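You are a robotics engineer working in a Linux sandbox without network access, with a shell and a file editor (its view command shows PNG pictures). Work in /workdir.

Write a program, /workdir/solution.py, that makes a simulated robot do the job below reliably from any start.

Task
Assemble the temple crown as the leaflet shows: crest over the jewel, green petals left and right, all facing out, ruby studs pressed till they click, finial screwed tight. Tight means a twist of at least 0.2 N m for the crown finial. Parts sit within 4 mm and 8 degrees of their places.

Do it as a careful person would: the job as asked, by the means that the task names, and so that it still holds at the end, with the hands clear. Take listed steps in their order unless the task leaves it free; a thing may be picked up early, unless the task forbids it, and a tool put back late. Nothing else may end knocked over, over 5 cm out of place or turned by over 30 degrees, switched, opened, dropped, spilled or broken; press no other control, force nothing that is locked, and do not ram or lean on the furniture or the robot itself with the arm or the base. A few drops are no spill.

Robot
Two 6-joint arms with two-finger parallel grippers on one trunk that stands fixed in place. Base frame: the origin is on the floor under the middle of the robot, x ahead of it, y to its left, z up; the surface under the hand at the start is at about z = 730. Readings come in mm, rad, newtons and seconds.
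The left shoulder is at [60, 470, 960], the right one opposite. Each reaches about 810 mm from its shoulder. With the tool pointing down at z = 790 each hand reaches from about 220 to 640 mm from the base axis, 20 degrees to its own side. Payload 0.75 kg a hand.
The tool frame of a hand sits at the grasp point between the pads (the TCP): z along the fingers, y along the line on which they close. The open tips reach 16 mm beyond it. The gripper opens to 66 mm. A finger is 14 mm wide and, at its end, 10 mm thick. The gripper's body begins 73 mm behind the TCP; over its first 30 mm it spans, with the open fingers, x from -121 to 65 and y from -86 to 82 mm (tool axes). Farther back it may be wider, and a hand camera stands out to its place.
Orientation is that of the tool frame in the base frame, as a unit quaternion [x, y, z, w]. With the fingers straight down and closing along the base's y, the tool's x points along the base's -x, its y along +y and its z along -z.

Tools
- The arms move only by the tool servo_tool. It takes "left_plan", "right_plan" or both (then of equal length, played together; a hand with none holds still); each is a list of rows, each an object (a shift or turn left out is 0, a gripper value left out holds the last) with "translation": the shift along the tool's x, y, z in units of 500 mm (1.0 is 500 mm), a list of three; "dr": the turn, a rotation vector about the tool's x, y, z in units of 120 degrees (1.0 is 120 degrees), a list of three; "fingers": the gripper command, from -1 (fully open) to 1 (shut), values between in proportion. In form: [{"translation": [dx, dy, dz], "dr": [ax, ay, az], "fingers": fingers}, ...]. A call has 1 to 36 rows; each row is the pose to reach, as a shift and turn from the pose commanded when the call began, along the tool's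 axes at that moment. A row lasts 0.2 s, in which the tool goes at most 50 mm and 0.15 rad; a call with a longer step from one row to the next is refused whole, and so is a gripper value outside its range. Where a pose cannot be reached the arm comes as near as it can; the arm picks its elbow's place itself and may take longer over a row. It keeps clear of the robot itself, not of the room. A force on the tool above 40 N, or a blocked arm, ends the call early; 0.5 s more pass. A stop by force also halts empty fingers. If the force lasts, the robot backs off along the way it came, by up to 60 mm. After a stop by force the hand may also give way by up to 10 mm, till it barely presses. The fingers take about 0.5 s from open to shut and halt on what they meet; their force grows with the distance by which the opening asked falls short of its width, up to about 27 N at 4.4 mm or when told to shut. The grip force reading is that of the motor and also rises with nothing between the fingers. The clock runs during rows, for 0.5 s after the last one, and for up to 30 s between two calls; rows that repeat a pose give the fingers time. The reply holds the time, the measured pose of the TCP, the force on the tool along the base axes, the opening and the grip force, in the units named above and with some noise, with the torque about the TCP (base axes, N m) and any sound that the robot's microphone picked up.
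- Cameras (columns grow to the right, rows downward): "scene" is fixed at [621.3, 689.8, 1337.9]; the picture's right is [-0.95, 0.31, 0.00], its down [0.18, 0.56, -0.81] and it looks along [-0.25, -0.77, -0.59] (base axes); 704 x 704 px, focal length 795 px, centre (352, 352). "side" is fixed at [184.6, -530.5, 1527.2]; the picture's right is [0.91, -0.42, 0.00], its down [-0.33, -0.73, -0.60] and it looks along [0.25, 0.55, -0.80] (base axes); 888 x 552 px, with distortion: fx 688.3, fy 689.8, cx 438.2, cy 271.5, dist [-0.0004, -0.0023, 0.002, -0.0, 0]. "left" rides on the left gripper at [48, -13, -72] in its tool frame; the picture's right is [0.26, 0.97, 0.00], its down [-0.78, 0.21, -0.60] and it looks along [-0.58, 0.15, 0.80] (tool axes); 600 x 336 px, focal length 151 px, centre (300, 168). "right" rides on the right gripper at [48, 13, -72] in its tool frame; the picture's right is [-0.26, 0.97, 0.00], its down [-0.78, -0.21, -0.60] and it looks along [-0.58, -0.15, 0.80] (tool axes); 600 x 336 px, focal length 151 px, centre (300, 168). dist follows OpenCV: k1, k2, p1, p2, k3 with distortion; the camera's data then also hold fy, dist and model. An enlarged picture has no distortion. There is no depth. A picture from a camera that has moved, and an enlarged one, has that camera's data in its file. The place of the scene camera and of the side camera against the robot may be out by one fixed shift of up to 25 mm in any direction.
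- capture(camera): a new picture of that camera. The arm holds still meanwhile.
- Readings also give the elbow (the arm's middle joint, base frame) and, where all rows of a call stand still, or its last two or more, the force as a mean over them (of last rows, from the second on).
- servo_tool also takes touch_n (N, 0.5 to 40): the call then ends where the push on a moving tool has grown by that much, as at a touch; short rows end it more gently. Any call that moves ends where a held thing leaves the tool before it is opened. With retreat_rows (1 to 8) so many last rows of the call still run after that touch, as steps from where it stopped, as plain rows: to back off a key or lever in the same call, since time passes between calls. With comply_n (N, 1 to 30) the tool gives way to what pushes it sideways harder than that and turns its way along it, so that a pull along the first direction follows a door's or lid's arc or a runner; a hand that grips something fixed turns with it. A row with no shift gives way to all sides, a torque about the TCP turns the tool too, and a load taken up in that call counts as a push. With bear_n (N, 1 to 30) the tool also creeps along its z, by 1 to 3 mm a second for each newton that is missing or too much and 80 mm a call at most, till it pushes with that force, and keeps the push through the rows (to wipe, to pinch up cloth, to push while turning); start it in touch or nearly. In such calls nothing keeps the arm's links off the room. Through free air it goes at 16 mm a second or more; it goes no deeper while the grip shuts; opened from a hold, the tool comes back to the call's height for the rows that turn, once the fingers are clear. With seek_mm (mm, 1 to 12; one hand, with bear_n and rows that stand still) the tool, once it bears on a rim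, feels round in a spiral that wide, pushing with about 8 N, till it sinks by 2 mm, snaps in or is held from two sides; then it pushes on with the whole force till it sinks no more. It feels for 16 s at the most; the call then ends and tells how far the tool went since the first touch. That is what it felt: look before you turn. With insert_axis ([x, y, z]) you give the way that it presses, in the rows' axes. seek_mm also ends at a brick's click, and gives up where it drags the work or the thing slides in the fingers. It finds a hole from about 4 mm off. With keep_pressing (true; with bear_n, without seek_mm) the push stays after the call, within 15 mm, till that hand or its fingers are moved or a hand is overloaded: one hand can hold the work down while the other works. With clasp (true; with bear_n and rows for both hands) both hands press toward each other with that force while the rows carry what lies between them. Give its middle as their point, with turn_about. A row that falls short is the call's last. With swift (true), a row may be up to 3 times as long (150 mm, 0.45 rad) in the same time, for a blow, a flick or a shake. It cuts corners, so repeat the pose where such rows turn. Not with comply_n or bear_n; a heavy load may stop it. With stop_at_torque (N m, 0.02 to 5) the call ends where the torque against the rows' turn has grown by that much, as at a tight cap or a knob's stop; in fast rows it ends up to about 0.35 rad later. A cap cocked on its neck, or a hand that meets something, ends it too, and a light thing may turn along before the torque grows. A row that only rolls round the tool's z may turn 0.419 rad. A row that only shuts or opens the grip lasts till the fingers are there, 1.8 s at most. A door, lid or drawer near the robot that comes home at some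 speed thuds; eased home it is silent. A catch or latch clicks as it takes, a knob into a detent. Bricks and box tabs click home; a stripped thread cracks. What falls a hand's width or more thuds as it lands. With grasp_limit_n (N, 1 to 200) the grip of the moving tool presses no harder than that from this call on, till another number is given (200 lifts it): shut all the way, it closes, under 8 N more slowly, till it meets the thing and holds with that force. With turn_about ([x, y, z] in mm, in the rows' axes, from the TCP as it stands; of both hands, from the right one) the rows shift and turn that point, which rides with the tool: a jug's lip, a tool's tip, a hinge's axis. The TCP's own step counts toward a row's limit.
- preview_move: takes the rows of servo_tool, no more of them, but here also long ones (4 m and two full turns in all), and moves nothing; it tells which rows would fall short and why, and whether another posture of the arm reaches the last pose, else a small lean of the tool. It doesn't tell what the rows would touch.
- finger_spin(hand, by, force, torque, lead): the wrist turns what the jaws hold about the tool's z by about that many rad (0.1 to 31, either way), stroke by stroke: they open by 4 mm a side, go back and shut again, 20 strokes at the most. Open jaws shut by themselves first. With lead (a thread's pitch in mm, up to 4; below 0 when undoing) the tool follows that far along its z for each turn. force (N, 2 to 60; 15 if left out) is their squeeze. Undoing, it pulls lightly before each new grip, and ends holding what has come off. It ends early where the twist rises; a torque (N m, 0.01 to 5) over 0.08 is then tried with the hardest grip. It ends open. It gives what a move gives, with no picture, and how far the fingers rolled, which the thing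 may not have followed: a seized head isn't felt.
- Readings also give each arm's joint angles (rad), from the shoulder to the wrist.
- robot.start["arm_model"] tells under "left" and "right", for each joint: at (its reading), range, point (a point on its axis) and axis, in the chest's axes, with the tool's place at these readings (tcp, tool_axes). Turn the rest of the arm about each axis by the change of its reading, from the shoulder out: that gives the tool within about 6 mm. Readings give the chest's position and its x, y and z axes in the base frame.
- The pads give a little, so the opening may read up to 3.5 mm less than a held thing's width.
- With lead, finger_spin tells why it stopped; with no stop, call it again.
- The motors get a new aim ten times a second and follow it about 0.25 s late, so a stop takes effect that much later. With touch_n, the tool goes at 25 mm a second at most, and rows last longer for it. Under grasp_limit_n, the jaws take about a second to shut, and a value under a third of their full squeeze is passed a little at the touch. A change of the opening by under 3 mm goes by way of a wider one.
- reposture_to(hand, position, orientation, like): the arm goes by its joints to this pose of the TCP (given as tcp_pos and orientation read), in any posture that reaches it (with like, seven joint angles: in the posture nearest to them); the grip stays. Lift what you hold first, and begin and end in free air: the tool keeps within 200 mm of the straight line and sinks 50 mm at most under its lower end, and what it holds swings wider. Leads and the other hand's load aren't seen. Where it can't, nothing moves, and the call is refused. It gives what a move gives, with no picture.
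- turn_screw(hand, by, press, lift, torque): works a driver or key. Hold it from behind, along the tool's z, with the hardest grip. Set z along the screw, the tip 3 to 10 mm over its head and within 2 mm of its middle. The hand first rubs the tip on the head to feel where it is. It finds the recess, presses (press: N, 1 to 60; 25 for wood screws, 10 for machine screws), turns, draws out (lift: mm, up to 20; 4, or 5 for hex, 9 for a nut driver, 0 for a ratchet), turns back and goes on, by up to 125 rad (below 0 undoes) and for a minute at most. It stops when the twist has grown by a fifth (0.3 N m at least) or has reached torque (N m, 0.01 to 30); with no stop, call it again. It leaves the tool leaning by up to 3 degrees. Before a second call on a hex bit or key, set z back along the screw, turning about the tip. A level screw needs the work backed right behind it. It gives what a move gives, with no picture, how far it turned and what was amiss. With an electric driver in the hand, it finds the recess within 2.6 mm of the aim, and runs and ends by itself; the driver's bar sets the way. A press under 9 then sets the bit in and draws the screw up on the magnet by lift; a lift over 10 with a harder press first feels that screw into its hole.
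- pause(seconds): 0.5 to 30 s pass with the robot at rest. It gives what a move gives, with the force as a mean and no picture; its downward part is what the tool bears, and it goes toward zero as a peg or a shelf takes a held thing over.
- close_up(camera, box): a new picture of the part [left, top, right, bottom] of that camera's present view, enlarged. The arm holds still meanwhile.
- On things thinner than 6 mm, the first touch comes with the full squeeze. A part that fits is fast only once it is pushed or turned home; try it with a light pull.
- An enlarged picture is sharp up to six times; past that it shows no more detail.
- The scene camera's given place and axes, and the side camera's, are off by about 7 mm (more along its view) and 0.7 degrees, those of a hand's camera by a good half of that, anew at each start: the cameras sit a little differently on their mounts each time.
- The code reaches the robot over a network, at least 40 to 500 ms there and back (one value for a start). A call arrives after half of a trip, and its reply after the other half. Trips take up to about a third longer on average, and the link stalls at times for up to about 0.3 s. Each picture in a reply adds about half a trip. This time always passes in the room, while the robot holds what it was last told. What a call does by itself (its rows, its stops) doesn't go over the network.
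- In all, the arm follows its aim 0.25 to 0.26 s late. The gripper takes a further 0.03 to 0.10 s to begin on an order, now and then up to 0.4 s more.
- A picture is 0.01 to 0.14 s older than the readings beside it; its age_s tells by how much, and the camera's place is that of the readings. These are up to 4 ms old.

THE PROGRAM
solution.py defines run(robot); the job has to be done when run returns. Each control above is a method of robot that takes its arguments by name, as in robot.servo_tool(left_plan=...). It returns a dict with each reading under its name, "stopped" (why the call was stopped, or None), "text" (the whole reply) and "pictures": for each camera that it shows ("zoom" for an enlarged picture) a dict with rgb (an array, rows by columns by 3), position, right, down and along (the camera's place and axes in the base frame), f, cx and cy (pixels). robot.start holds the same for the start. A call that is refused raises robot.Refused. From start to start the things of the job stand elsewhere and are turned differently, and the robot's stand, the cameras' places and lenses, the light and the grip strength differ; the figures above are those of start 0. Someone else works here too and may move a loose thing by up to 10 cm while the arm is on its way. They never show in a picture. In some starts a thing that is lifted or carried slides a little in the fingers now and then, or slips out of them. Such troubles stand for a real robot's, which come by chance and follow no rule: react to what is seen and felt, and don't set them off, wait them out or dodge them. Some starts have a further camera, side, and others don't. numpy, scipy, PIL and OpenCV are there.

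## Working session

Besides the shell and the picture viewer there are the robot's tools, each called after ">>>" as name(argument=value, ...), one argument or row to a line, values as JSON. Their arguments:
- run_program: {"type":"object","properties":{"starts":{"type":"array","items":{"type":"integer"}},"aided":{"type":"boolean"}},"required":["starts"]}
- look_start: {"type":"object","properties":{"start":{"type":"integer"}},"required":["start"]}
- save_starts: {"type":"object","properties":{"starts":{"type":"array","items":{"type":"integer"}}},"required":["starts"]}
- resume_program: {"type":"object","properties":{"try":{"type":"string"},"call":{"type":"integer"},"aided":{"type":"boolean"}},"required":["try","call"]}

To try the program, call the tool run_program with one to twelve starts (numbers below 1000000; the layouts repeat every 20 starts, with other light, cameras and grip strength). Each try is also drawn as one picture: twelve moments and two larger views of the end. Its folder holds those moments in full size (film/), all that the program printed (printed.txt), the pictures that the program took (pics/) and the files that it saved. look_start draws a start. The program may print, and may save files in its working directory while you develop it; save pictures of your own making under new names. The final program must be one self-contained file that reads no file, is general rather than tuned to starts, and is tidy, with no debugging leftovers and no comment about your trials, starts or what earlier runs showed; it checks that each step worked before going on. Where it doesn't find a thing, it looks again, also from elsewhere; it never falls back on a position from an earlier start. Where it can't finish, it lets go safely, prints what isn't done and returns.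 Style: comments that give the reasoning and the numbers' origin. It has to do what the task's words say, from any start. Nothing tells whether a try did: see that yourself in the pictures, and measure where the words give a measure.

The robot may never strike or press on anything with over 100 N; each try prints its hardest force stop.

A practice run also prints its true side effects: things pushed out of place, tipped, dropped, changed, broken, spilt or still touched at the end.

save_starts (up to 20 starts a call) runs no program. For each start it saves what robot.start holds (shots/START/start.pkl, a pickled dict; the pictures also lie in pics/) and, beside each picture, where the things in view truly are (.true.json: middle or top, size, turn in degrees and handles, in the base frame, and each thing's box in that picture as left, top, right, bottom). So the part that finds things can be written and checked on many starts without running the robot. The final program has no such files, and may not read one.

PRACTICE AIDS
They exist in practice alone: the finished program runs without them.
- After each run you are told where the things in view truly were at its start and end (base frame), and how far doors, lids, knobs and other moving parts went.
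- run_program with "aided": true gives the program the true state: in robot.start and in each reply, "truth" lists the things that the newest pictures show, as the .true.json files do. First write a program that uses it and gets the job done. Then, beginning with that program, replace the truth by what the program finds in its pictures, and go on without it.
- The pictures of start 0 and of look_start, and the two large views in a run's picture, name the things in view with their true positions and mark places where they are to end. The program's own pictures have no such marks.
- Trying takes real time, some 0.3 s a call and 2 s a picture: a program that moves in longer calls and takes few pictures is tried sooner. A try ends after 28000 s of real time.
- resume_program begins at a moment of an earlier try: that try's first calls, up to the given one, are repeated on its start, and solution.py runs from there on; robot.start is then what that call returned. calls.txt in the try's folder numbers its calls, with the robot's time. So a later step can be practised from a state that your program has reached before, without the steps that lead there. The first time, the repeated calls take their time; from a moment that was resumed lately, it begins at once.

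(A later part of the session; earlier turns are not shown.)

```bash
cd /workdir && cat src/k_survey.py src/l_handling.py
```

```text
# ---------------------------------------------------------------------------------------------
# Finding things whose places aren't known
# ---------------------------------------------------------------------------------------------

GROUND_STEP = 2.5
GROUND = grid((MAT[0] - 4, MAT[1] + 24), (-400, 600), GROUND_STEP)  # from the table's edges to the leaflet
BEYOND_MAT = np.maximum(np.maximum(MAT[0] - GROUND[..., 0], GROUND[..., 0] - MAT[1]), np.abs(GROUND[..., 1]) - MAT[3])
GROUND[BEYOND_MAT > 6] += TABLE * Z
# A part may lean on the tray's edge, or on a rack.
TILTS = np.array([np.eye(3)] + [rot(heading(yaw * DEG) * tilt * DEG) for yaw in range(0, 360, 45) for tilt in range(8, 41, 8)])


def strangeness(view):
    """For each point of the ground, how deep (mm) it lies in a patch that hasn't the ground's colour."""
    shown, tints = view.shows(GROUND.reshape(-1, 3)).reshape(BEYOND_MAT.shape), view.tints(GROUND)
    strange = np.zeros(shown.shape, bool)
    # Gold and silver differ from the wood's tint by 0.4 and more, and from the mat's by 0.6.
    for ground, enough in ((shown & (BEYOND_MAT < -2), 0.35), (shown & (BEYOND_MAT > 2), 0.25)):
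        if ground.any():
            strange |= ground & (np.linalg.norm(tints - np.median(tints[ground], axis=0), axis=-1) > enough)
    return GROUND_STEP * cv2.distanceTransform(strange.astype(np.uint8), cv2.DIST_L2, 3)


def resting_poses(kind, relief, spots):
    """How a part can rest with its middle over these spots: tilted so that the middle comes lowest."""
    points = kind.shape.points - kind.shape.points.mean(0)
    corners = points[ConvexHull(points).vertices]
    corners, poses = corners[::len(corners) // 120 + 1], []
    for R in kind.stances:
        T = pose(spots, R)
        rise = relief.rise(T, corners, [0])[0]
        foot = -(corners @ R[2]).min()
        uneven = rise - foot > relief.under(T, corners).min(1) + 1
        if uneven.any() and abs(R[2, 2]) > 0.9:
            tilted = pose(spots[uneven, None], TILTS @ R)
            rises = relief.rise(tilted.reshape(-1, 4, 4), corners, [0])[0].reshape(-1, len(TILTS))
            T[uneven], rise[uneven] = tilted[np.arange(len(rises)), rises.argmin(1)], rises.min(1)
        poses.append(shifted(T, np.outer(rise, Z))[rise < foot + 40])
    return np.vstack(poses) @ pose(-kind.shape.points.mean(0))


def paint(kind, T, views):
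    """The colour of the face of a part at the pose T: "red", "green", or None if it is plain or out of sight."""
    P = apply(T, FACES[kind])
    for view in views:
        if unit(view.eye - P[0]) @ T[:3, 0] < -0.3 and view.sees(P).all():
            # The log of red over green is 0 to 0.5 on silver and gold, over 1 on red and under -0.7 on green.
            red = np.median(view.tints(P[None])[0, :, 0])
            if not -0.5 < red < 0.8:
                return "red" if red > 0 else "green"


class Surveyor(Finder):
    def take_stock(self):
        """Notes what stands in the racks, tells the petals apart, and finds which way each face looks."""
        leaves = [Thing(RED_PETAL, place) for place in PETAL_RACKS] + [Thing(CREST, CREST_RACK)]
        self.things += leaves + [Thing(HALO, HALO_STAND)] + [Thing(STUD, place) for place in STUD_RACKS]
        unread = leaves + [self.base]
        for _ in range(25):
            at = unread[0].middle * [1, 1, 0] + 35 * Z
            arm = self.nearer_arm(at)
            self.look_from_above(arm, at, 250, (35, 65))
            view = self.look_close(arm, at, 110)
            for thing in list(unread):
                for turn in pose(R=rz(np.arange(0, 360, 45 if thing is self.base else 180) * DEG)):
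                    shown = view.shows(apply(thing.T @ turn, FACES[thing.kind]), [thing]).all()
                    colour = shown and paint(thing.kind, thing.T @ turn, [view])
                    if colour and thing in unread:
                        unread.remove(thing)
                        thing.place = thing.place.turned(turn)
                        if thing.kind is RED_PETAL and colour == "green":
                            thing.kind = GREEN_PETAL
            if not unread:
                self.things += [Thing(kind, None) for kind in (WIDE_TIER,) + BEADS + (FINIAL,)]
                return
        raise Trouble(f"the face of the {unread[0].kind.name} isn't to be seen")

    def missing(self):
        return [thing for thing in self.things if thing.lost]

    def identify(self, views, spot):
        """Tells which of the missing things, if any, lies near this spot, and notes its pose."""
        relief, edges, found = self.relief(), Edges(views, spot + 15 * Z, 3.0), []
        spots = spot * [1, 1, 0] + grid((-45, 46), (-45, 46), 3.0).reshape(-1, 3)
        for thing in {thing.kind: thing for thing in self.missing()}.values():
            poses = resting_poses(thing.kind, relief, spots)
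            upright = poses[:, 2, 2] > 0.5
            found += [(edges.locate(thing.shape.outline, these, at_rest), thing)
                      for these in (poses[upright], poses[~upright]) if len(these)]
        self.note_found(views, spot, found)
        fit, thing = max(found, key=lambda pair: (pair[0].share - 0.3) * np.sqrt(pair[0].hits))
        if fit.share > GOOD_FIT and fit.hits > 60:
            thing.place, thing.lost = Place(None, fit.T), False
            if thing.kind in FACES:  # a leaf's outline is the same on both sides; the plain one is its back
                front = thing.place.turned(HALF_TURN) if fit.T[2, 0] > 0 else thing.place
                thing.place = front if paint(thing.kind, front.T, views) else front.turned(HALF_TURN)
            return thing

    def survey(self):
        """Looks over the table from above, and closely at each strange patch, until nothing is missing."""
        for thing in self.missing():
            self.look_again(thing)
        for y in (290, 30, -250) * 4:
            if not self.missing():
                return
            at = np.array([60.0, y, 0])
            arm = self.nearer_arm(at)
            self.look_from_above(arm, at, 330, (0, 25))
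            overview = self.look(arm, at, 1.5)
            fresh = np.linalg.norm(GROUND - at, axis=-1) < 260
            for _ in range(8):
                depth = strangeness(overview) * fresh
                self.note_overview(overview, depth)
                if not self.missing() or depth.max() < 4.5:
                    break
                spot = GROUND[np.unravel_index(depth.argmax(), depth.shape)]
                thing = self.identify(self.views_around(spot + 15 * Z, 70), spot)
                if thing:
                    overview.solids.append((thing, thing.shape, thing.T))
                fresh &= np.linalg.norm(GROUND - spot, axis=-1) > (10 if thing else 25)
        if self.missing():
            raise Trouble(f"the {self.missing()[0].kind.name} is nowhere to be seen")

    def look_again(self, thing):
        """Looks from other sides for a thing that wasn't seen in its rack or on the crown."""
        if thing is self.base:
            views = self.views_around(thing.T[:3, 3] + 40 * Z, 190, self.crown())
            fit = self.seek(self.crown(), views, around(thing.T, 112, 20, 4.0), 4.0, lambda T: ON_THE_MAT)
            if fit.share < GOOD_FIT:
                raise Trouble("the base is nowhere to be seen")
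            thing.move(fit.T)
            thing.lost = False
        elif thing.place is not None and thing.place.depth:
            views = self.views_around(thing.middle, thing.shape.radius + 35, [thing])
            thing.lost = not self.is_there(thing, views)

    def inspect(self, arm, thing):
        """Checks that a thing which was just put down is in its place."""
        views = [self.look_close(arm, thing.middle, thing.shape.radius + 35)]
        if not self.is_there(thing, views + self.watchers(thing.middle, thing.shape.radius + 35, [thing])):
            self.look_again(thing)
        if thing.lost:
            raise Trouble(f"the {thing.kind.name} hasn't stayed in its place")

    def views_around(self, at, radius, but=()):
        """Close-ups of a region from the hand camera, upright and slanting, and from the fixed cameras."""
        arm, views = self.nearer_arm(at), []
        for slant in ((0, 30), (35, 60)):
            self.look_from_above(arm, at, 220, slant)
            views.append(self.look_close(arm, at, radius))
        return views + self.watchers(at, radius, but)
# ---------------------------------------------------------------------------------------------
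# Taking and putting
# ---------------------------------------------------------------------------------------------

# Offsets of the tries at a mouth, which takes a part from about 1.5 mm off; each group of tries
# follows a new measurement.
PECKS = [np.zeros((2, 3)), 1.7 * heading(np.array([0, 180, 90, 270]) * DEG),
         2.8 * heading(np.array([45, 225, 135, 315]) * DEG)]
CONTACT = 6.0  # N; in free air, friction reads less than half of that


class Handler(Surveyor):
    def take(self, arm, thing, index, turn):
        """Picks a thing up by the grip of this index, with the yaw `turn` among those that look the same."""
        kind = thing.kind
        hold, width = kind.grips[index], kind.widths[index]
        thing.place = thing.place.turned(kind.turns[turn])
        planned = thing.middle
        self.hover(arm, thing.T @ hold, 45, float(opening_for(width, TAKING)))
        self.take_bearings(arm, thing.middle)
        self.confirm(arm, thing)
        if norm(thing.middle - planned) > 12:
            raise Trouble(f"the {kind.name} has been moved")
        top = apply(thing.T, thing.shape.points)[:, 2].max()
        arm.descend(thing.T @ hold, min(top - apply(thing.T @ hold, TIP)[2] + 10, 26), 3)
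        self.confirm(arm, thing)
        T, place = thing.T @ hold, thing.place
        arm.descend(T, 0, 1.0)
        arm.grip(0)
        # The pads give, so the opening reads up to 3.5 mm less than the width.
        if not max(width - 5, width / 3) < arm.width < width + 2:
            self.withdraw(arm)
            raise Trouble(f"the fingers didn't close on the {kind.name}")
        arm.gripped, thing.hold = arm.width, hold
        thing.place = Place(arm, small(gap(pose(), inv(arm.tool) @ T) * [1, 0, 1, 0, 1, 0]) @ inv(hold))
        if self.offering:
            self.offering.grip(float(opening_for(self.offering.width + 3, TAKING)))
        if not arm.lift(place.depth + 10, 4):
            self.let_go(arm, thing, place)
            raise Trouble(f"the {kind.name} is stuck")
        self.rise(arm)
        self.end_offer()
        self.check_hold(arm, thing)

    def check_hold(self, arm, thing):
        if arm.width < arm.gripped / 2:
            thing.place, thing.lost = Place(None, thing.T), True
            raise Trouble(f"the {thing.kind.name} has slipped out of the fingers")

    def offer(self, arm, thing, q):
        """Holds the thing up for the other hand to take."""
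        self.park(self.other(arm))
        self.travel(arm, q)
        self.check_hold(arm, thing)
        self.offering = arm

    def end_offer(self):
        """The hand on top leaves first."""
        if self.offering:
            self.park(self.other(self.offering))
            giver, self.offering = self.offering, None
            self.park(giver)

    def access_as_held(self, arm, thing, place):
        """The planned grip stands for the real one while they differ by no more than a measurement errs."""
        real = inv(thing.place.seat)
        change = gap(thing.hold, real)
        hold = thing.hold if norm(change[:3]) < 4 and norm(change[3:]) < 7 * DEG else real
        return Access([arm], self.relief(), thing.kind.held(hold, arm.width + 2), place, LEAVING)

    def line_up(self, arm, thing, place):
        """Holds the thing just over its place and measures both; returns the place in the yaw to use."""
        for _ in range(3):
            access = self.access_as_held(arm, thing, place)
            if np.isinf(access.cost[0, 0]):
                break
            turned_place = place.turned(thing.kind.turns[access.turn[0, 0]])
            planned = turned_place.T @ inv(thing.place.seat)
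            self.hover(arm, planned, place.depth + 35)
            self.take_bearings(arm, place.T[:3, 3])
            arm.descend(planned, place.depth + 15, 3)
            self.check_hold(arm, thing)
            at = apply(thing.T, thing.shape.low[2] * Z)
            views = [self.look_close(arm, at, thing.shape.radius + 30)] + self.watchers(at, 70, [thing])
            self.note(views, thing)
            if place.on is not None:
                self.measure_crown(views)
            self.measure_in_hand(arm, thing, views)
            change = gap(planned, turned_place.T @ inv(thing.place.seat))
            if norm(change[:3]) < 6 and norm(change[3:]) < 8 * DEG:
                return turned_place
            self.rise(arm)
        raise Trouble(f"the {thing.kind.name} sits askew in the fingers")

    def sink(self, arm, seat, tip, height, stride):
        """Lowers the tool until the tip is so high over its seat; False if it is held up on the way."""
        for _ in range(60):
            left = arm.miss(seat, tip)[2] - height
            if left < 0.3:
                return True
            if arm.push > CONTACT:
                break
            arm.glide(shifted(arm.tool_at(arm.goal), -np.clip(left + 0.5, 2, stride) * Z), 3)
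        return False

    def enter(self, arm, seat, tip, depth):
        """Feels the tip into a mouth that is so high over its seat."""
        arm.descend(seat, depth + 1.8, 0.6, tip)
        # On the mouth's chamfer it takes a few N more to make the arm give way sideways.
        if not self.sink(arm, seat, tip, depth - 4, 2.5):
            arm.bear(6, tip)
            self.mark("nudge", arm, seat, tip, 5)
        return arm.miss(seat, tip)[2] < depth - 3

    def insert(self, arm, thing, place):
        """Gets the thing started in its place; returns that, the tool's pose there and the thing's tip."""
        for offsets in PECKS:
            turned_place = self.line_up(arm, thing, place)
            seat, tip = turned_place.T @ inv(thing.place.seat), apply(thing.place.seat, thing.shape.low[2] * Z)
            for offset in offsets:
                if not place.depth or self.enter(arm, shifted(seat, offset), tip, place.depth):
                    return turned_place, seat, tip
                arm.relax()
                arm.lift(12, 5)
                self.check_hold(arm, thing)
            self.rise(arm)
        raise Trouble(f"the {thing.kind.name} doesn't go in")

    def put(self, arm, thing, place):
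        arm.heard.clear()
        place, seat, tip = self.insert(arm, thing, place)
        if not place.depth:
            arm.descend(seat, 3, 1.5, tip)
        for force in (3, 6, 9, 12):
            self.sink(arm, seat, tip, 1, 12)
            arm.bear(force, tip)
            self.mark("press", arm, seat, tip, force)
            if arm.miss(seat, tip)[2] < 3.5 and arm.push > CONTACT - 1.5:
                break
        else:
            raise Trouble(f"the {thing.kind.name} doesn't go down to its seat")
        if thing.kind is STUD and place.on is not None:
            self.snap(arm, tip)
        self.let_go(arm, thing, place)

    def snap(self, arm, point):
        """Presses harder and harder until a stud is heard to snap in; most do at under 10 N."""
        for force in (7, 12, 17, 22):
            if not snapped(arm.heard):
                arm.bear(force, point)

    def press_home(self, stud):
        """Presses a stud that stands in its hole down with the shut fingertips; True if it snaps in."""
        pusher = Kind("fingertips", STUD.shape, across(STUD.shape.high[2], 0.0, 0), 36)
        access = Access(self.arms, self.relief(stud), pusher, stud.place, 0)
        i, index = np.unravel_index(access.cost.argmin(), access.cost.shape)
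        if np.isinf(access.cost[i, index]):
            return False
        arm, hold = self.arms[i], pusher.turns[access.turn[i, index]] @ pusher.grips[index]
        self.hover(arm, stud.T @ hold, 45, 20)
        self.take_bearings(arm, stud.middle)
        self.confirm(arm, stud)
        arm.grip(0)
        arm.descend(stud.T @ hold, 7, 0.8)
        arm.heard.clear()
        self.sink(arm, stud.T @ hold, TIP, -3, 2.5)
        self.snap(arm, TIP)
        arm.relax()
        arm.lift(20, 5)
        self.rise(arm, 25)
        return snapped(arm.heard)

    def let_go(self, arm, thing, place):
        arm.relax()
        thing.place = place
        self.withdraw(arm)

    def withdraw(self, arm):
        arm.grip(float(opening_for(arm.width + 2, LEAVING)))
        arm.lift(20, 5)
        self.rise(arm, 25)


def snapped(sounds):
    """Whether a stud is fast after these sounds: it snaps in, and pops out."""
    return [sound for sound in sounds if sound in ("snap", "click", "pop")][-1:] in (["snap"], ["click"])
```

```bash
cd /workdir && cat src/m_carry.py src/n_screw.py src/o_job.py
```

```text
# ---------------------------------------------------------------------------------------------
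# Ways from here to there.  Where no one grip serves at both ends, the part is put down on the
# way and taken anew; one that is upside down or lies on its side is handed from hand to hand.
# ---------------------------------------------------------------------------------------------

STOP_COST, OFFER_COST = 6.0, 14.0  # on the scale of Access, where a tight squeeze costs 8


class Carrier(Handler):
    def vacant(self, place, but):
        return all(other is but or other.lost or norm(other.T[:2, 3] - place.T[:2, 3]) > 8
                   or abs(other.T[2, 3] - place.T[2, 3]) > 25 for other in self.things)

    def stops(self, thing):
        """The places where this thing can wait, upright."""
        if thing.kind in LEAVES:
            places = PETAL_RACKS + [CREST_RACK]
            if len(self.crown()) < 8:  # later the wide tier is in the way
                places += [Place(self.base, slot(degrees), 15) for degrees in range(0, 360, 45)]
            return [place.turned(pose(R=rz(yaw))) for place in places if self.vacant(place, thing) for yaw in (0, np.pi)]
        if thing.kind is STUD:
            return [place for place in STUD_RACKS if self.vacant(place, thing)]
        return [Place(None, pose(spot)) for spot in self.free_spots(thing)]

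    def free_spots(self, thing):
        """Spots on the mat with room for the thing and the fingers, all round the crown."""
        spots = grid((MAT[0] + 25, MAT[1] - 25), (-300, 300), 10.0).reshape(-1, 3)
        room = int(max(thing.shape.high[:2]) + 22)
        spots = spots[self.relief(thing).rise(pose(spots), np.zeros((1, 3)), [room])[0] <= 0]
        chosen = []
        for spot in sorted(spots, key=lambda spot: norm(spot - self.base.T[:3, 3])):
            if len(chosen) < 14 and all(norm(spot - other) > 45 for other in chosen):
                chosen.append(spot)
        return chosen

    def set_down(self, arm, thing):
        """Frees the hand: at a stop if its grip serves at one, else onto the mat just as the thing is held."""
        R = thing.T[:3, :3]
        level = [Place(None, pose(spot - (thing.shape.points @ R[2]).min() * Z, rz(yaw * DEG) @ R), lean=np.pi / 2)
                 for spot in self.free_spots(thing) for yaw in range(0, 360, 60)]
        for places in (self.stops(thing), level):
            costs = [self.access_as_held(arm, thing, place).cost[0, 0] + self.rng.uniform(0, 2) for place in places]
            if np.isfinite(costs).any():
                self.put(arm, thing, places[np.argmin(costs)])
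                thing.lost = places is level  # it may topple
                return
        raise Trouble(f"there is no place to put the {thing.kind.name} down")

    def onward(self, thing, target):
        """(access, cost from there on) for the target and for each stop on the way to it."""
        relief = self.relief(thing)
        goal = Access(self.arms, relief, thing.kind, target, LEAVING)
        stops = [Access(self.arms, relief, thing.kind, place, TAKING) for place in self.stops(thing)]
        ways = [(goal, 0.0)]
        for _ in range(2):
            ways = ways[:1] + [(stop, STOP_COST + min(best_carry(stop, access)[0] + cost for access, cost in ways))
                               for stop in stops]
        return ways

    def offer_for(self, thing, source, ways):
        """The best way of holding the thing up for the other hand: cost, arm's and grip's index, joints."""
        kind, best = thing.kind, (np.inf,)
        middle = (self.arms[0].root[:3, 3] + self.arms[1].root[:3, 3]) / 2
        spots = pose(middle + box((220, 300), (-80, 0, 80), (40, 100)))
        T = (spots[:, None] @ pose(R=rz(np.arange(0, 360, 15) * DEG))).reshape(-1, 4, 4)
        for flat in np.argsort(source.cost, axis=None)[:12]:
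            i, index = np.unravel_index(flat, source.cost.shape)
            giver, width = self.arms[i], kind.widths[index]
            q = giver.joints_for(T @ kind.grips[index])
            passage = Passage(giver, self.relief(thing), width, [])
            room = np.where(passage.grade(q) == len(Passage.ASIDE), slack(q), -1)
            for k in np.argsort(-room)[:3]:
                cost = source.cost[i, index] + OFFER_COST + 3 * ramp(room[k], 0.5, 0)
                if room[k] > 0.05 and cost < best[0]:
                    relief = self.relief(thing, more=[solid[1:] for solid in giver.solids(q[k], width)])
                    taking = Access(self.arms, relief, kind, Place(None, T[k]), TAKING)
                    taking.cost[i] = np.inf
                    cost += min(best_carry(taking, access)[0] + rest for access, rest in ways)
                    best = min(best, (cost, i, index, q[k]), key=lambda way: way[0])
        return best

    def source(self, thing):
        more = [solid[1:] for solid in self.offering.solids(self.offering.q, self.offering.width)] if self.offering else []
        return Access(self.arms, self.relief(thing, more=more), thing.kind, thing.place, TAKING)

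    def next_leg(self, things, target, whim):
        """The cheapest start toward the target for any of these things, which are alike:
        thing, arm, grip's index, yaw's index, and the place to put it or the joints to offer it at.
        whim: how much chance adds to the costs, so that what has failed is tried in another way."""
        sources, legs = [self.source(thing) for thing in things], []
        for source in sources:
            source.cost += self.rng.uniform(0, whim, source.cost.shape)

        def consider(thing, source, ways):
            for access, rest in ways:
                cost, i, index = best_carry(source, access)
                legs.append((cost + rest, thing, self.arms[i], index, source.turn[i, index], access.place))

        for thing, source in zip(things, sources):
            consider(thing, source, [(Access(self.arms, self.relief(thing), thing.kind, target, LEAVING), 0)])
        if min(leg[0] for leg in legs) > STOP_COST:
            for thing, source in zip(things, sources):
                ways = self.onward(thing, target)
                consider(thing, source, ways)
                if min(leg[0] for leg in legs) > OFFER_COST + 6 and not self.offering:
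                    cost, *way = self.offer_for(thing, source, ways)
                    if way:
                        legs.append((cost, thing, self.arms[way[0]], way[1], source.turn[way[0], way[1]], way[2]))
        best = min(legs, key=lambda leg: leg[0])
        if np.isinf(best[0]):
            raise Trouble(f"no hand can get the {things[0].kind.name} to its place")
        self.chosen(best)
        return best[1:]

    def fetch(self, things, target, whim):
        """Returns an arm and the one of these things that it holds by a grip that serves at the target."""
        for _ in range(5):
            thing, arm, index, turn, end = self.next_leg(things, target, whim)
            self.take(arm, thing, index, turn)
            if end is target:
                return arm, thing
            if isinstance(end, Place):
                self.put(arm, thing, end)
            else:
                self.offer(arm, thing, end)
            things = [thing]
        raise Trouble(f"the {things[0].kind.name} gets no nearer to its place")
# ---------------------------------------------------------------------------------------------
# The finial.  Only the last joint turns it: then the rest of the arm stands still, and the base,
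# which slides at 3 N, isn't dragged about.
# ---------------------------------------------------------------------------------------------

FINIAL_SEAT, THREAD_START, PITCH = 164.0, 6.3, 1.0  # over the mat, over the seat, and mm a turn
STROKE = 2.5  # the joint goes this far to either side (rad)
# Twists as read, in N m.  The joint's friction and the running thread read 0.1 together; the
# last one leaves the 0.2 that is asked for with as much again to spare.
SEATED, TIGHT = 0.2, 0.5
GRIP_FOR_TURNING = FINIAL.grips[np.argmin(FINIAL.grips[:, 2, 2])]


def twist(arm):
    return arm.read("moment")[2]


class Screwer(Carrier):
    def start_thread(self, arm, finial, place):
        """Sets the finial on the spindle's end; returns its place and the point of the tool that bears on it."""
        for _ in range(4):
            turned_place = self.line_up(arm, finial, place)
            seat, tip = turned_place.T @ inv(finial.place.seat), finial.place.seat[:3, 3]
            arm.descend(seat, THREAD_START + 2.5, 0.6, tip)
            self.sink(arm, seat, tip, THREAD_START - 1.5, 2.5)
            arm.bear(3, tip)
            # On the spindle's rim it stands only 2 mm higher, which the readings can't tell; but it stands aside.
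            views = [self.look_close(arm, finial.middle, 50)] + self.watchers(finial.middle - 20 * Z, 70, [finial])
            self.measure_crown(views)
            self.measure_in_hand(arm, finial, views)
            self.mark("thread", arm, place.T @ inv(finial.place.seat), finial.place.seat[:3, 3], 0)
            if norm((finial.T - place.T)[:2, 3]) < 1.8:
                return turned_place, tip
            arm.relax()
            arm.lift(12, 5)
            self.rise(arm)
        raise Trouble("the finial doesn't go onto the spindle")

    def tighten(self, arm, tip):
        """Turns on in small steps, and presses so that the base grips the mat; True once the twist is there."""
        for force in (12, 18, 24):
            arm.bear(force, tip)
            for _ in range(8):
                arm.roll(arm.goal[5] + 0.012)  # the joint gives 0.12 N m for that
                self.mark_twist("tighten", arm, tip)
                if twist(arm) > TIGHT:
                    return True
            if twist(arm) < SEATED:
                break
        arm.bear(3, tip)
        return False

    def stroke(self, arm, tip):
        """Turns the finial to the end of the joint's stroke; True if it has become tight on the way."""
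        for _ in range(12):
            if arm.goal[5] > STROKE - 0.01:
                break
            running = arm.roll(min(arm.goal[5] + 0.85, STROKE), stop_at_torque=0.1)
            self.mark_twist("roll", arm, tip)
            if (not running or twist(arm) > SEATED) and self.tighten(arm, tip):
                return True
        return False

    def measure_height(self, arm, finial, place):
        """Finds how far over its seat the finial stands on the spindle, with the fingers open."""
        at = finial.middle
        views = [self.look_close(arm, at - 15 * Z, 65)] + self.watchers(at - 40 * Z, 90, [finial])
        self.note(views, finial)
        self.measure_crown(views)
        poses = shifted(place.T, np.outer(np.arange(-1, 9.0), Z))
        fit = self.seek([finial], views, poses, 1.0, lambda T: belief([0.5, 0.5, 2], 0.5))
        self.noted_verdict(finial, fit, [])
        if fit.sought > 20 and fit.share < SOME_FIT:
            finial.lost = True
            raise Trouble("the finial has come off the spindle")
        finial.move(fit.T)
        return finial.T[2, 3] - FINIAL_SEAT

    def screw_on(self, arm, finial, place):
        place, tip = self.start_thread(arm, finial, place)
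        arm.roll(-STROKE)  # so that the thread has caught by most of a turn before the fingers first open
        for _ in range(int(THREAD_START / PITCH * np.pi / STROKE) + 5):
            tight = self.stroke(arm, tip)
            arm.roll(arm.q[5])
            arm.relax()
            if finial.place.on is arm:
                finial.place = place.turned(pose(THREAD_START * Z))
            arm.grip(float(opening_for(FINIAL.widths[0], 10)))
            if not tight:
                arm.roll(-STROKE)
            height = self.measure_height(arm, finial, place)
            self.mark_twist(f"height {height:.1f}", arm, tip)
            if tight:
                break
            upright = leaning(np.arctan2(arm.tool[1, 0], arm.tool[0, 0]), 0)
            tip = inv(GRIP_FOR_TURNING)[:3, 3]
            arm.descend(pose(finial.T[:3, 3] - upright @ tip, upright), 0, 0.6, tip)
            arm.grip(0)
            arm.bear(2, tip)
        arm.lift(20, 5)
        self.rise(arm, 25)
        if not tight or height > 2.5:
            raise Trouble("the finial doesn't come tight on its seat")
# ---------------------------------------------------------------------------------------------
# The job
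# ---------------------------------------------------------------------------------------------

ATTEMPTS = 6


class Job(Screwer):
    def __init__(self, robot):
        super().__init__(robot)
        self.steps = []
        self.mounted = {}  # the thing in each of the leaflet's places

    def leaflet(self):
        """The leaflet's steps in their order, as (kind, place); the jewel is under the slot at 180 degrees."""
        def in_slots(kind, *angles):
            return [(kind, Place(self.base, slot(degrees), 15)) for degrees in angles]

        def on_spindle(kind, height, **more):
            return [(kind, Place(self.base, pose(height * Z), SPINDLE_TOP - height, **more))]

        wide = next(thing for thing in self.things if thing.kind is WIDE_TIER)
        return (in_slots(CREST, 180) + in_slots(RED_PETAL, 45, 135, 315, 225) + in_slots(GREEN_PETAL, 90, 270)
                + on_spindle(WIDE_TIER, BASE_TOP) + [(STUD, Place(wide, pose(hole), 7)) for hole in STUD_HOLES]
                + on_spindle(ROUND_TIER, 92) + on_spindle(RING, 124) + on_spindle(SMALL_TIER, 137)
                + on_spindle(FINIAL, FINIAL_SEAT, lean=3 * DEG) + in_slots(HALO, 0))

    def free_hands(self):
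        """Takes the hands up from wherever a step broke off, and puts down what they hold."""
        for arm in sorted(self.arms, key=lambda arm: arm is self.offering):
            if not self.parked(arm):
                if arm.push > CONTACT:
                    arm.relax()
                self.rise(arm)
        self.end_offer()
        for arm in self.arms:
            for thing in self.held_by(arm):
                self.check_hold(arm, thing)
                self.set_down(arm, thing)

    def try_to_mount(self, kind, place, whim):
        spare = [thing for thing in self.things if thing.kind is kind and thing not in self.mounted.values()]
        thing = next((thing for thing in spare if thing.place.origin is place), None)
        fast = False
        if thing is None:
            arm, thing = self.fetch(spare, place, whim)
            if kind is FINIAL:
                self.screw_on(arm, thing, place)
            else:
                self.put(arm, thing, place)
            fast = snapped(arm.heard)
            self.inspect(arm, thing)
        elif kind is FINIAL:
            raise Trouble("the finial is on the spindle, but not tight")
        if kind is STUD and not fast and not self.press_home(thing):
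            raise Trouble("the ruby stud doesn't click")
        self.mounted[place] = thing

    def mount(self, kind, place):
        for attempt in range(ATTEMPTS):
            try:
                if attempt:
                    self.free_hands()
                self.survey()
                return self.try_to_mount(kind, place, 3.0 * attempt)
            except Trouble as trouble:
                print(f"Trouble with the {kind.name}: {trouble}.")
        raise Trouble(f"the {kind.name} isn't on after {ATTEMPTS} attempts")

    def check_crown(self):
        """Looks the whole crown over; what isn't in its place any more no longer counts as mounted."""
        views = self.views_around(self.base.T[:3, 3] + 90 * Z, 125, self.crown())
        self.measure_crown(views)
        for place, thing in list(self.mounted.items()):
            fit = verdict(views, thing.shape.outline, thing.T, [thing])
            self.noted_verdict(thing, fit, [])
            if fit.sought > 40 and fit.share < SOME_FIT:
                self.look_again(thing)
            if thing.lost:
                del self.mounted[place]

    def assemble(self):
        self.calibrate()
        self.take_stock()
        self.steps = self.leaflet()
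        for _ in range(2):
            for kind, place in self.steps:
                if place not in self.mounted:
                    self.mount(kind, place)
                    self.step_done(kind)
            self.check_crown()
            if len(self.mounted) == len(self.steps):
                return
        raise Trouble("a part has come out of its place again")

    def leave(self):
        """Lets go of everything and takes the hands away."""
        for action in (self.free_hands, self.free_hands, lambda: [self.park(arm) for arm in self.arms]):
            try:
                action()
            except Trouble as trouble:
                print(f"Trouble in leaving: {trouble}.")


def run(robot):
    job = None
    try:
        job = Job(robot)
        job.assemble()
        print("The crown is assembled.")
    except (Trouble, robot.Refused) as trouble:
        undone = [kind.name for kind, place in job.steps if place not in job.mounted] if job and job.steps else ["all"]
        print(f"Not finished: {trouble}.  Still to be put on: {', '.join(undone)}.")
    if job:
        job.leave()
```

```bash
cd /workdir && cat dev/lib.py dev/hooks.py dev/full.py build.sh dev/mk.sh dev/sh.sh summ.py; cat dev/patch.py
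```

```text
import time, pickle, os, sys, types
np.set_printoptions(precision=1, suppress=True, linewidth=200)
LOG=open('log.txt','w')
class Proxy:
    def __init__(s,robot,n=0): s._r=robot; s.n=n; s.start=robot.start; s.Refused=robot.Refused; s.last=robot.start; s.clock=0
    def __getattr__(s,k):
        f=getattr(s._r,k)
        def g(**a):
            r=f(**a); s.n+=1; s.last=r
            if 'clock' in r: s.clock=r['clock']
            extra=[l for l in r['text'].split('\n') if l and not l.startswith(('clock','left_','right_','chest')) and 'joints allow' not in l and 'stops so far' not in l] if k not in('close_up','capture') else []
            if r.get('stopped') or extra: P('   !!',k,r.get('stopped'),extra)
            return r
        return g
ROBOT=None
def P(*a): print(f'[{ROBOT.n} {ROBOT.clock:.0f}]' if ROBOT else '',*a,file=LOG,flush=True)
class _P(pickle.Pickler):
    def persistent_id(s,o):
        if isinstance(o,Proxy): return ('robot',)
        if isinstance(o,Kind):
            for k,v in globals().items():
                if v is o and k.isupper(): return ('global',k)
        if isinstance(o,(type,types.FunctionType)) and globals().get(o.__name__) is o: return ('global',o.__name__)
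class _U(pickle.Unpickler):
    def persistent_load(s,i): return ROBOT if i[0]=='robot' else globals()[i[1]]
def dump(o,f):
    with open(f,'wb') as h: _P(h).dump(o)
def load(f):
    with open(f,'rb') as h: return _U(h).load()
def checkpoint(o,name=''):
    dump(o,f'ck_{ROBOT.n}.pkl'); P('checkpoint',ROBOT.n,name)
def guarded(f):
    def run(robot):
        import traceback
        try: f(robot)
        except Exception: P('CRASH',traceback.format_exc())
    return run
def begin(robot):
    global ROBOT
    ROBOT=Proxy(robot); return ROBOT
def resumed(run,n):
    ROBOT.n=n; return load(f'/workdir/runs/{run}/ck_{n}.pkl')
def save(v,name): cv2.imwrite(name+'.png',v.rgb[...,::-1]); dump(v,name+'.pkl')
def truth(name,near=None):
    r=[t for t in ROBOT.last.get('truth',[]) if name in t['name']]
    return [(t['name'],t['centre'],t['yaw'],t['tilt']) for t in r]
def quick_calibrate(A,O,n_views=4):
    sg=-1 if A.side=='right' else 1
    rng=np.random.default_rng(0)
    O.swing([np.array([sg*0.3,-0.3,1.8,0,1.5,0])])
    for n in range(n_views):
        while True:
            tg=np.array([60,-130,20.]) if (sg<0 and n%2) else np.array([30,0,30.])
            d=tg-A.root[:3,3];az=np.arctan2(d[1],d[0])
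            R=rz(az+rng.uniform(-50,50)*DEG)@ry(-rng.uniform(0,40)*DEG)@rz(rng.uniform(-130,130)*DEG*min(n,1))@np.diag([-1.,1,-1])
            cam=pose(R=R)@A.lens
            T=pose(tg-cam[:3,2]*rng.uniform(250,330)-cam[:3,3],R)
            q=A.joints_for(T)
            if slack(q)>0.1 and A.tool_at(np.linspace(A.q,q,20))[:,2,3].min()>min(215,A.tool[2,3]-3):break
        A.swing([q])
        v=A.picture()
        k=np.arange(-12,12.1,2)*DEG if n<1 else np.arange(-6,6.1,2)*DEG if n<3 else np.zeros(1)
        cams=np.array([turned(v.T,np.array(w),A.tool[:3,3]) for w in itertools.product(k,k,k)])
        v2,f=search_tray(v,cams,True)
        z=A.picture(tg,2.5); z=z.at(v2.T@inv(v.T)@z.T)
        f=fit_outline([v2,z],lambda e:tray_outline(e,True),np.eye(4),[4,3,2,2],belief(30,10))
        A.learn(z.at(inv(f.T)@z.T),f.information)
def relook(A,at=None,zoom=1.5,bare=True):
    v=A.picture(at,zoom); v2,f=fit_tray(v,[5,3,2,2],bare,belief(5,2)); g=gap(A.tool,v2.T@inv(A.lens)); A.learn(v2,f.information); P('relook',f.hits,round(f.share,2),g[:3],g[3:]/DEG); return v2
def state(A,t,T=None):
    P(t,'tcp',A.tool[:3,3],'miss',A.miss(T) if T is not None else '','w',A.width,'grip',A.read('finger_force'),'F',A.read('wrist_force'),'M',A.read('moment'))
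def setup(robot):
    fixed,fit=find_tray(View(robot.start['pictures']['scene']))
    tray=fixed.told@inv(fixed.T)
    tray=pose([tray[0,3],tray[1,3],745])
    arms={s:Arm(robot,s,tray) for s in ('left','right')}
    quick_calibrate(arms['left'],arms['right'],5); quick_calibrate(arms['right'],arms['left'],5)
    return fixed,arms['left'],arms['right']
def fixed_zoom(fixed,at,zoom=6,cam='scene'):
    half=fixed.size/zoom/2; m=np.clip(fixed.project(at),half,fixed.size-half)
    return View(ROBOT.close_up(camera=cam,box=np.r_[m-half,m+half].tolist())['pictures']['zoom'],fixed.T)
def leaf_grasp(side,lean,h):
    R=leaning(side*np.pi/2,lean*DEG)
    return pose(h*Z-R[:,2]*13,R)
def wrap_log(cls,name,after):
    f=getattr(cls,name)
    def g(s,*a,**k):
        ctx=after(s,a,None,True); r=f(s,*a,**k); after(s,a,r,ctx); return r
    setattr(cls,name,g)
def _seek(s,a,r,ctx):
    if ctx is True: return a[0][0].T.copy()
    g=gap(ctx,r.T); P('  fit',a[0][0].kind.name,len(a[1]),'v',r.hits,round(r.share,2),g[:3],g[3:]/DEG)
wrap_log(Finder,'seek',_seek)
def _settle(s,a,r,ctx):
    pt=a[3] if len(a)>3 else TIP
    if ctx is True: return (ROBOT.n,s.miss(a[0],pt))
    if a[2]<2: P('  descend',ctx[1],'->',s.miss(a[0],pt),'in',ROBOT.n-ctx[0],'turn',gap(a[0],s.tool)[3:]/DEG)
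wrap_log(Arm,'descend',_settle)
def _sink(s,a,r,ctx):
    if ctx is True: return ROBOT.n
    P('  sink to',a[3],r,a[0].miss(a[1],a[2]),'in',ROBOT.n-ctx,'F',a[0].read('wrist_force'))
wrap_log(Handler,'sink',_sink)
def _grip(s,a,r,ctx):
    if ctx is True: return s.tool
    P('  grip',a[0],'w',s.width,'f',s.read('finger_force'),'moved',gap(ctx,s.tool)[:3])
wrap_log(Arm,'grip',_grip)
def note(s,views,thing):
    dump(([slim(v) for v in views],[(t.kind.name,t.T) for t in [thing]+s.crown()]),f'p{ROBOT.n:04d}_{thing.kind.name.replace(" ","")}.pkl')
Finder.note=note
def noted_verdict(s,t,f,views):
    P('  verdict',t.kind.name,f.hits,round(f.share,2))
    if views: s.note(views,t)
Finder.noted_verdict=noted_verdict
def mark_twist(s,w,A,tip): P('  ',w,'q6 %.3f'%A.q[5],'tip',apply(A.tool,tip)-s.base.T[:3,3]-164*Z,'w',A.width,'F',A.read('wrist_force'),'M',A.read('moment'))
Finder.mark_twist=mark_twist
def step_done(s,kind):
    t=list(s.mounted.values())[-1]; o=getattr(s,'o',None)
    tr=[(x['centre'],x['yaw'],x['tilt']) for x in ROBOT.last.get('truth',[]) if kind.name in x['name'] and norm(x['centre']-o-t.middle)<20] if o is not None else ''
    P('DONE',kind.name,'truth',tr,'model',t.middle+(0 if o is None else o),'base',s.base.T[:2,3],round(rotvec(s.base.T[:3,:3])[2]/DEG,1),'cpu',round(time.process_time())); checkpoint(s)
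Finder.step_done=step_done
_print=print
def print(*a,**k):
    if 'file' not in k: P('PRINT',*a)
    _print(*a,**k)
def mark(s,what,arm,seat,tip,x): P('  ',what,x,arm.miss(seat,tip),'F',arm.read('wrist_force'),'w',arm.width)
Finder.mark=mark
def chosen(s,b):
    t,A,g=b[1],b[2],b[3]; G=t.kind.grips[g]; e=b[5]
    P('==',t.kind.name,t.T[:3,3],'->',e.T[:3,3] if isinstance(e,Place) else ('offer',e,A.tool_at(e)[:3,3]),A.side[0].upper(),round(b[0],1),'lean',round(np.arctan2(-G[2,0],-G[2,2])/DEG))
Finder.chosen=chosen
TRACE=[]
_send=Arm.send
def send(s,aims,**o):
    q0=s.q.copy(); a0=s.aim.copy(); r=_send(s,aims,**o)
    TRACE.append(dict(n=ROBOT.n,t=ROBOT.clock,side=s.side,a0=a0,q0=q0,aims=np.array(aims),q=s.q.copy(),goal=s.goal.copy(),F=np.array(s.read('wrist_force')),M=np.array(s.read('moment')),w=s.width,ok=r,by=[sys._getframe(k).f_code.co_name for k in (1,2,3)]))
    with open('trace.pkl','ab') as h: pickle.dump(TRACE.pop(),h)
    return r
Arm.send=send
def slim(v):
    v=copy.copy(v); v.solids=[(o.kind.name if isinstance(o,Thing) else getattr(o,'side',o),SHAPEID.get(id(sh)),T) for o,sh,T in v.solids]; return v
SHAPES=[FINGERS[1],FINGERS[-1],HAND_BODY,LINK]+RACK_SHAPES+[k.shape for k in (BASE,RED_PETAL,GREEN_PETAL,CREST,HALO,WIDE_TIER,ROUND_TIER,RING,SMALL_TIER,STUD,FINIAL)]+[SLAB]
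SHAPEID={id(s):i for i,s in enumerate(SHAPES)}
def note_found(s,views,spot,found):
    dump(([slim(v) for v in views],spot,[(t.kind.name,t.T) for t in s.things if not t.lost],[(t.kind.name,f.T,f.hits,f.share) for f,t in found]),f'id{ROBOT.n:04d}.pkl')
    P('identify',spot,len(views),' '.join(f'{t.kind.name.split()[0]}{"^" if f.T[2,2]>0.5 else "v"}:{f.hits}/{f.share:.2f}' for f,t in sorted(found,key=lambda p:-p[0].share)[:4]))
Finder.note_found=note_found
def note_overview(s,v,depth):
    if not hasattr(v,'noted'): v.noted=1; dump(slim(v),f'ov{ROBOT.n:04d}.pkl')
Finder.note_overview=note_overview
_run=run; _init=Job.__init__
def init(s,robot):
    _init(s,robot); tr={t['name']:t for t in robot.start.get('truth',[])}
    if 'gold crest' in tr: s.o=np.array(tr['gold crest']['centre'])-[100,-160,46]
Job.__init__=init
@guarded
def run(robot): _run(begin(robot))
#!/bin/bash
# build.sh [tail file]: concatenates the sources (and a development tail) into solution.py
cd /workdir
python3 - "$@" <<'P'
import sys,glob
parts=[open(f).read().strip('\n') for f in sorted(glob.glob('src/[a-z]_*.py'))+sys.argv[1:]]
open('solution.py','w').write('\n\n\n'.join(parts)+'\n')
P
python3 -m py_compile solution.py
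#!/bin/bash
# mk.sh START... : mock runs, two at a time
cd /workdir
for s in "$@"; do ( python3 dev/mock.py $s "exec(open('/workdir/dev/patch.py').read())" > /tmp/mock$s.out 2>&1 ) & 
  while [ $(jobs -r | wc -l) -ge 2 ]; do sleep 1; done; done; wait
for s in "$@"; do echo "-- $s"; tail -3 /tmp/mock$s.out; grep -E "PRINT|CRASH|Error|Trouble|TROUBLE|line " /tmp/m_start$s/log.txt | cut -c1-200; done
show () 
{ 
    awk -v a=$2 -v b=$3 '{split($1,x,"["); n=x[2]+0; if(n>=a&&n<=b) print}' runs/$1/log.txt | cut -c1-170
}
import sys,re
for r in sys.argv[1:]:
    print('---',r); cur=None
    for l in open(f'/workdir/runs/{r}/log.txt'):
        if '==' in l:
            if cur: print(cur)
            cur=re.sub(r'\s+',' ',l.strip().replace('== ','')); 
        elif cur:
            if 'nudge' in l: cur+=' N'
            elif 'sink to' in l and 'to -1' not in l: cur+=' +' if 'True' in l else ' -'
            elif '!!' in l: cur+=' CLICK' if 'click' in l else ' STOP' if 'stopped' in l else ' !'+l[l.index('['   ,5):][:60].strip()
            elif 'press' in l: cur+=' p'
            elif 'fit' in l and float(l.split(' v ')[1].split()[1])<0.45: cur+=' lowfit('+l.split('fit')[1].split()[0]+')'
            elif 'Trouble' in l or 'Error' in l: cur+=' '+l.strip()[:90]
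    print(cur)
_cal=Room.calibrate
def cal(s):
    try: _cal(s)
    except Trouble as e: print('trouble',e)
Room.calibrate=cal
Arm.learn=lambda *a: None
Finder.note=lambda *a: None
_m=Finder.seek
def meas(s,things,*a,**k):
    f=_m(s,things,*a,**k); f.T=things[0].T; f.share=0.9; return f
Finder.seek=meas
_v=verdict
def verdict(*a,**k):
    f=_v(*a,**k); f.share=0.9; f.sought=100; return f
_g=Arm.grip
def grp(s,o,**k):
    r=_g(s,o,**k)
    if o==0: s.reply[s.side+'_gripper_width']=ROBOT._r.held[s.side]=ROBOT._r.r[s.side+'_gripper_width']=sys._getframe(1).f_locals.get('width',3)
    return r
Arm.grip=grp
_paint=paint
def paint(kind,T,views):
    _paint(kind,T,views)
    if T[0,0]>0.9: return 'green' if norm(T[:2,3]-[-50,-220])<1 or norm(T[:2,3]-[20,-290])<1 else 'red'
def survey(s):
    tr={t['name']:t for t in ROBOT.start['truth']}
    for t in s.missing():
        x=tr.get(t.kind.name)
        if x is None: t.place=Place(None,pose([200,150,0]))
        else:
            R=rz((x['yaw']+30)*DEG)@rx(np.pi*(x['tilt']>150)); t.place=Place(None,pose(np.array(x['centre'])-s.o-R@t.shape.middle,R))
        t.lost=False
Surveyor.survey=survey
Arm.push=property(lambda s: 7.0 if 'put' in [sys._getframe(1).f_code.co_name] else 0.0)
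_tw=[0]
def twist(arm): _tw[0]+=1; return 0.6*(_tw[0]>20)
_sn=[0]
def snapped(x): _sn[0]+=1; return _sn[0]>5
```

```bash
cd /workdir && grep DONE runs/020_start10/log.txt | sed -E 's/truth.*base/base/' | cut -c1-150; ls -la --time-style=full-iso runs/020_start10/ck_*.pkl | awk '{print $7,$9}' | sort | cut -c1-9,19-; tail -5 runs/020_start10/calls.txt | cut -c1-200; awk '{print $2}' runs/020_start10/calls.txt | sort | uniq -c | sort -rn | head
```

```text
[161 357] DONE crest base [0.2 0.5] -0.1 cpu 90
[197 401] DONE red petal base [-0.   0.4] -0.4 cpu 102
[237 449] DONE red petal base [0.5 1.2] -0.8 cpu 112
[276 497] DONE red petal base [0.3 1.6] -1.0 cpu 122
[318 543] DONE red petal base [-0.1  1.6] -0.9 cpu 133
[383 622] DONE green petal base [-0.4  1.5] -1.1 cpu 149
[420 672] DONE green petal base [-0.3  1.9] -1.0 cpu 166
[470 747] DONE wide tier base [0.6 2.2] -1.5 cpu 183
[525 819] DONE ruby stud base [0.7 2.3] -1.4 cpu 213
[563 880] DONE ruby stud base [0.7 2.3] -1.6 cpu 235
[603 934] DONE ruby stud base [0.8 2.5] -1.5 cpu 253
[644 982] DONE ruby stud base [0.7 1.9] -2.0 cpu 268
[683 1033] DONE ruby stud base [0.5 2.4] -2.0 cpu 287
[722 1081] DONE ruby stud base [0.1 1.4] -2.7 cpu 302
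[770 1159] DONE round tier base [1.  0.4] -2.5 cpu 328
[812 1218] DONE beaded ring base [1.3 0.7] -2.6 cpu 343
[852 1263] DONE small tier base [1.4 0.3] -2.4 cpu 353
[1175 1758] DONE finial base [-2.5 -0.3] -5.8 cpu 463
[1214 1816] DONE halo base [-2.2 -0.2] -5.6 cpu 487
13:30:03. runs/020_start10/ck_161.pkl
13:31:34. runs/020_start10/ck_197.pkl
13:33:06. runs/020_start10/ck_237.pkl
13:34:20. runs/020_start10/ck_276.pkl
13:36:11. runs/020_start10/ck_318.pkl
13:39:07. runs/020_start10/ck_383.pkl
13:40:47. runs/020_start10/ck_420.pkl
13:44:02. runs/020_start10/ck_470.pkl
13:46:34. runs/020_start10/ck_525.pkl
13:48:51. runs/020_start10/ck_563.pkl
13:50:46. runs/020_start10/ck_603.pkl
13:52:27. runs/020_start10/ck_644.pkl
13:54:23. runs/020_start10/ck_683.pkl
13:56:10. runs/020_start10/ck_722.pkl
13:58:23. runs/020_start10/ck_770.pkl
14:00:12. runs/020_start10/ck_812.pkl
14:01:24. runs/020_start10/ck_852.pkl
14:25:02. runs/020_start10/ck_1175.pkl
14:26:58. runs/020_start10/ck_1214.pkl
1216 1833.1 s servo_tool
1217 1833.2 s close_up
1218 1833.3 s close_up
1219 1833.5 s close_up
1220 1851.2 s servo_tool
      2 992.8
      2 989.5
      2 962.1
      2 959.1
      2 949.4
      2 933.9
      2 894.8
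      2 891.6
      2 89.4
      2 859.2
```

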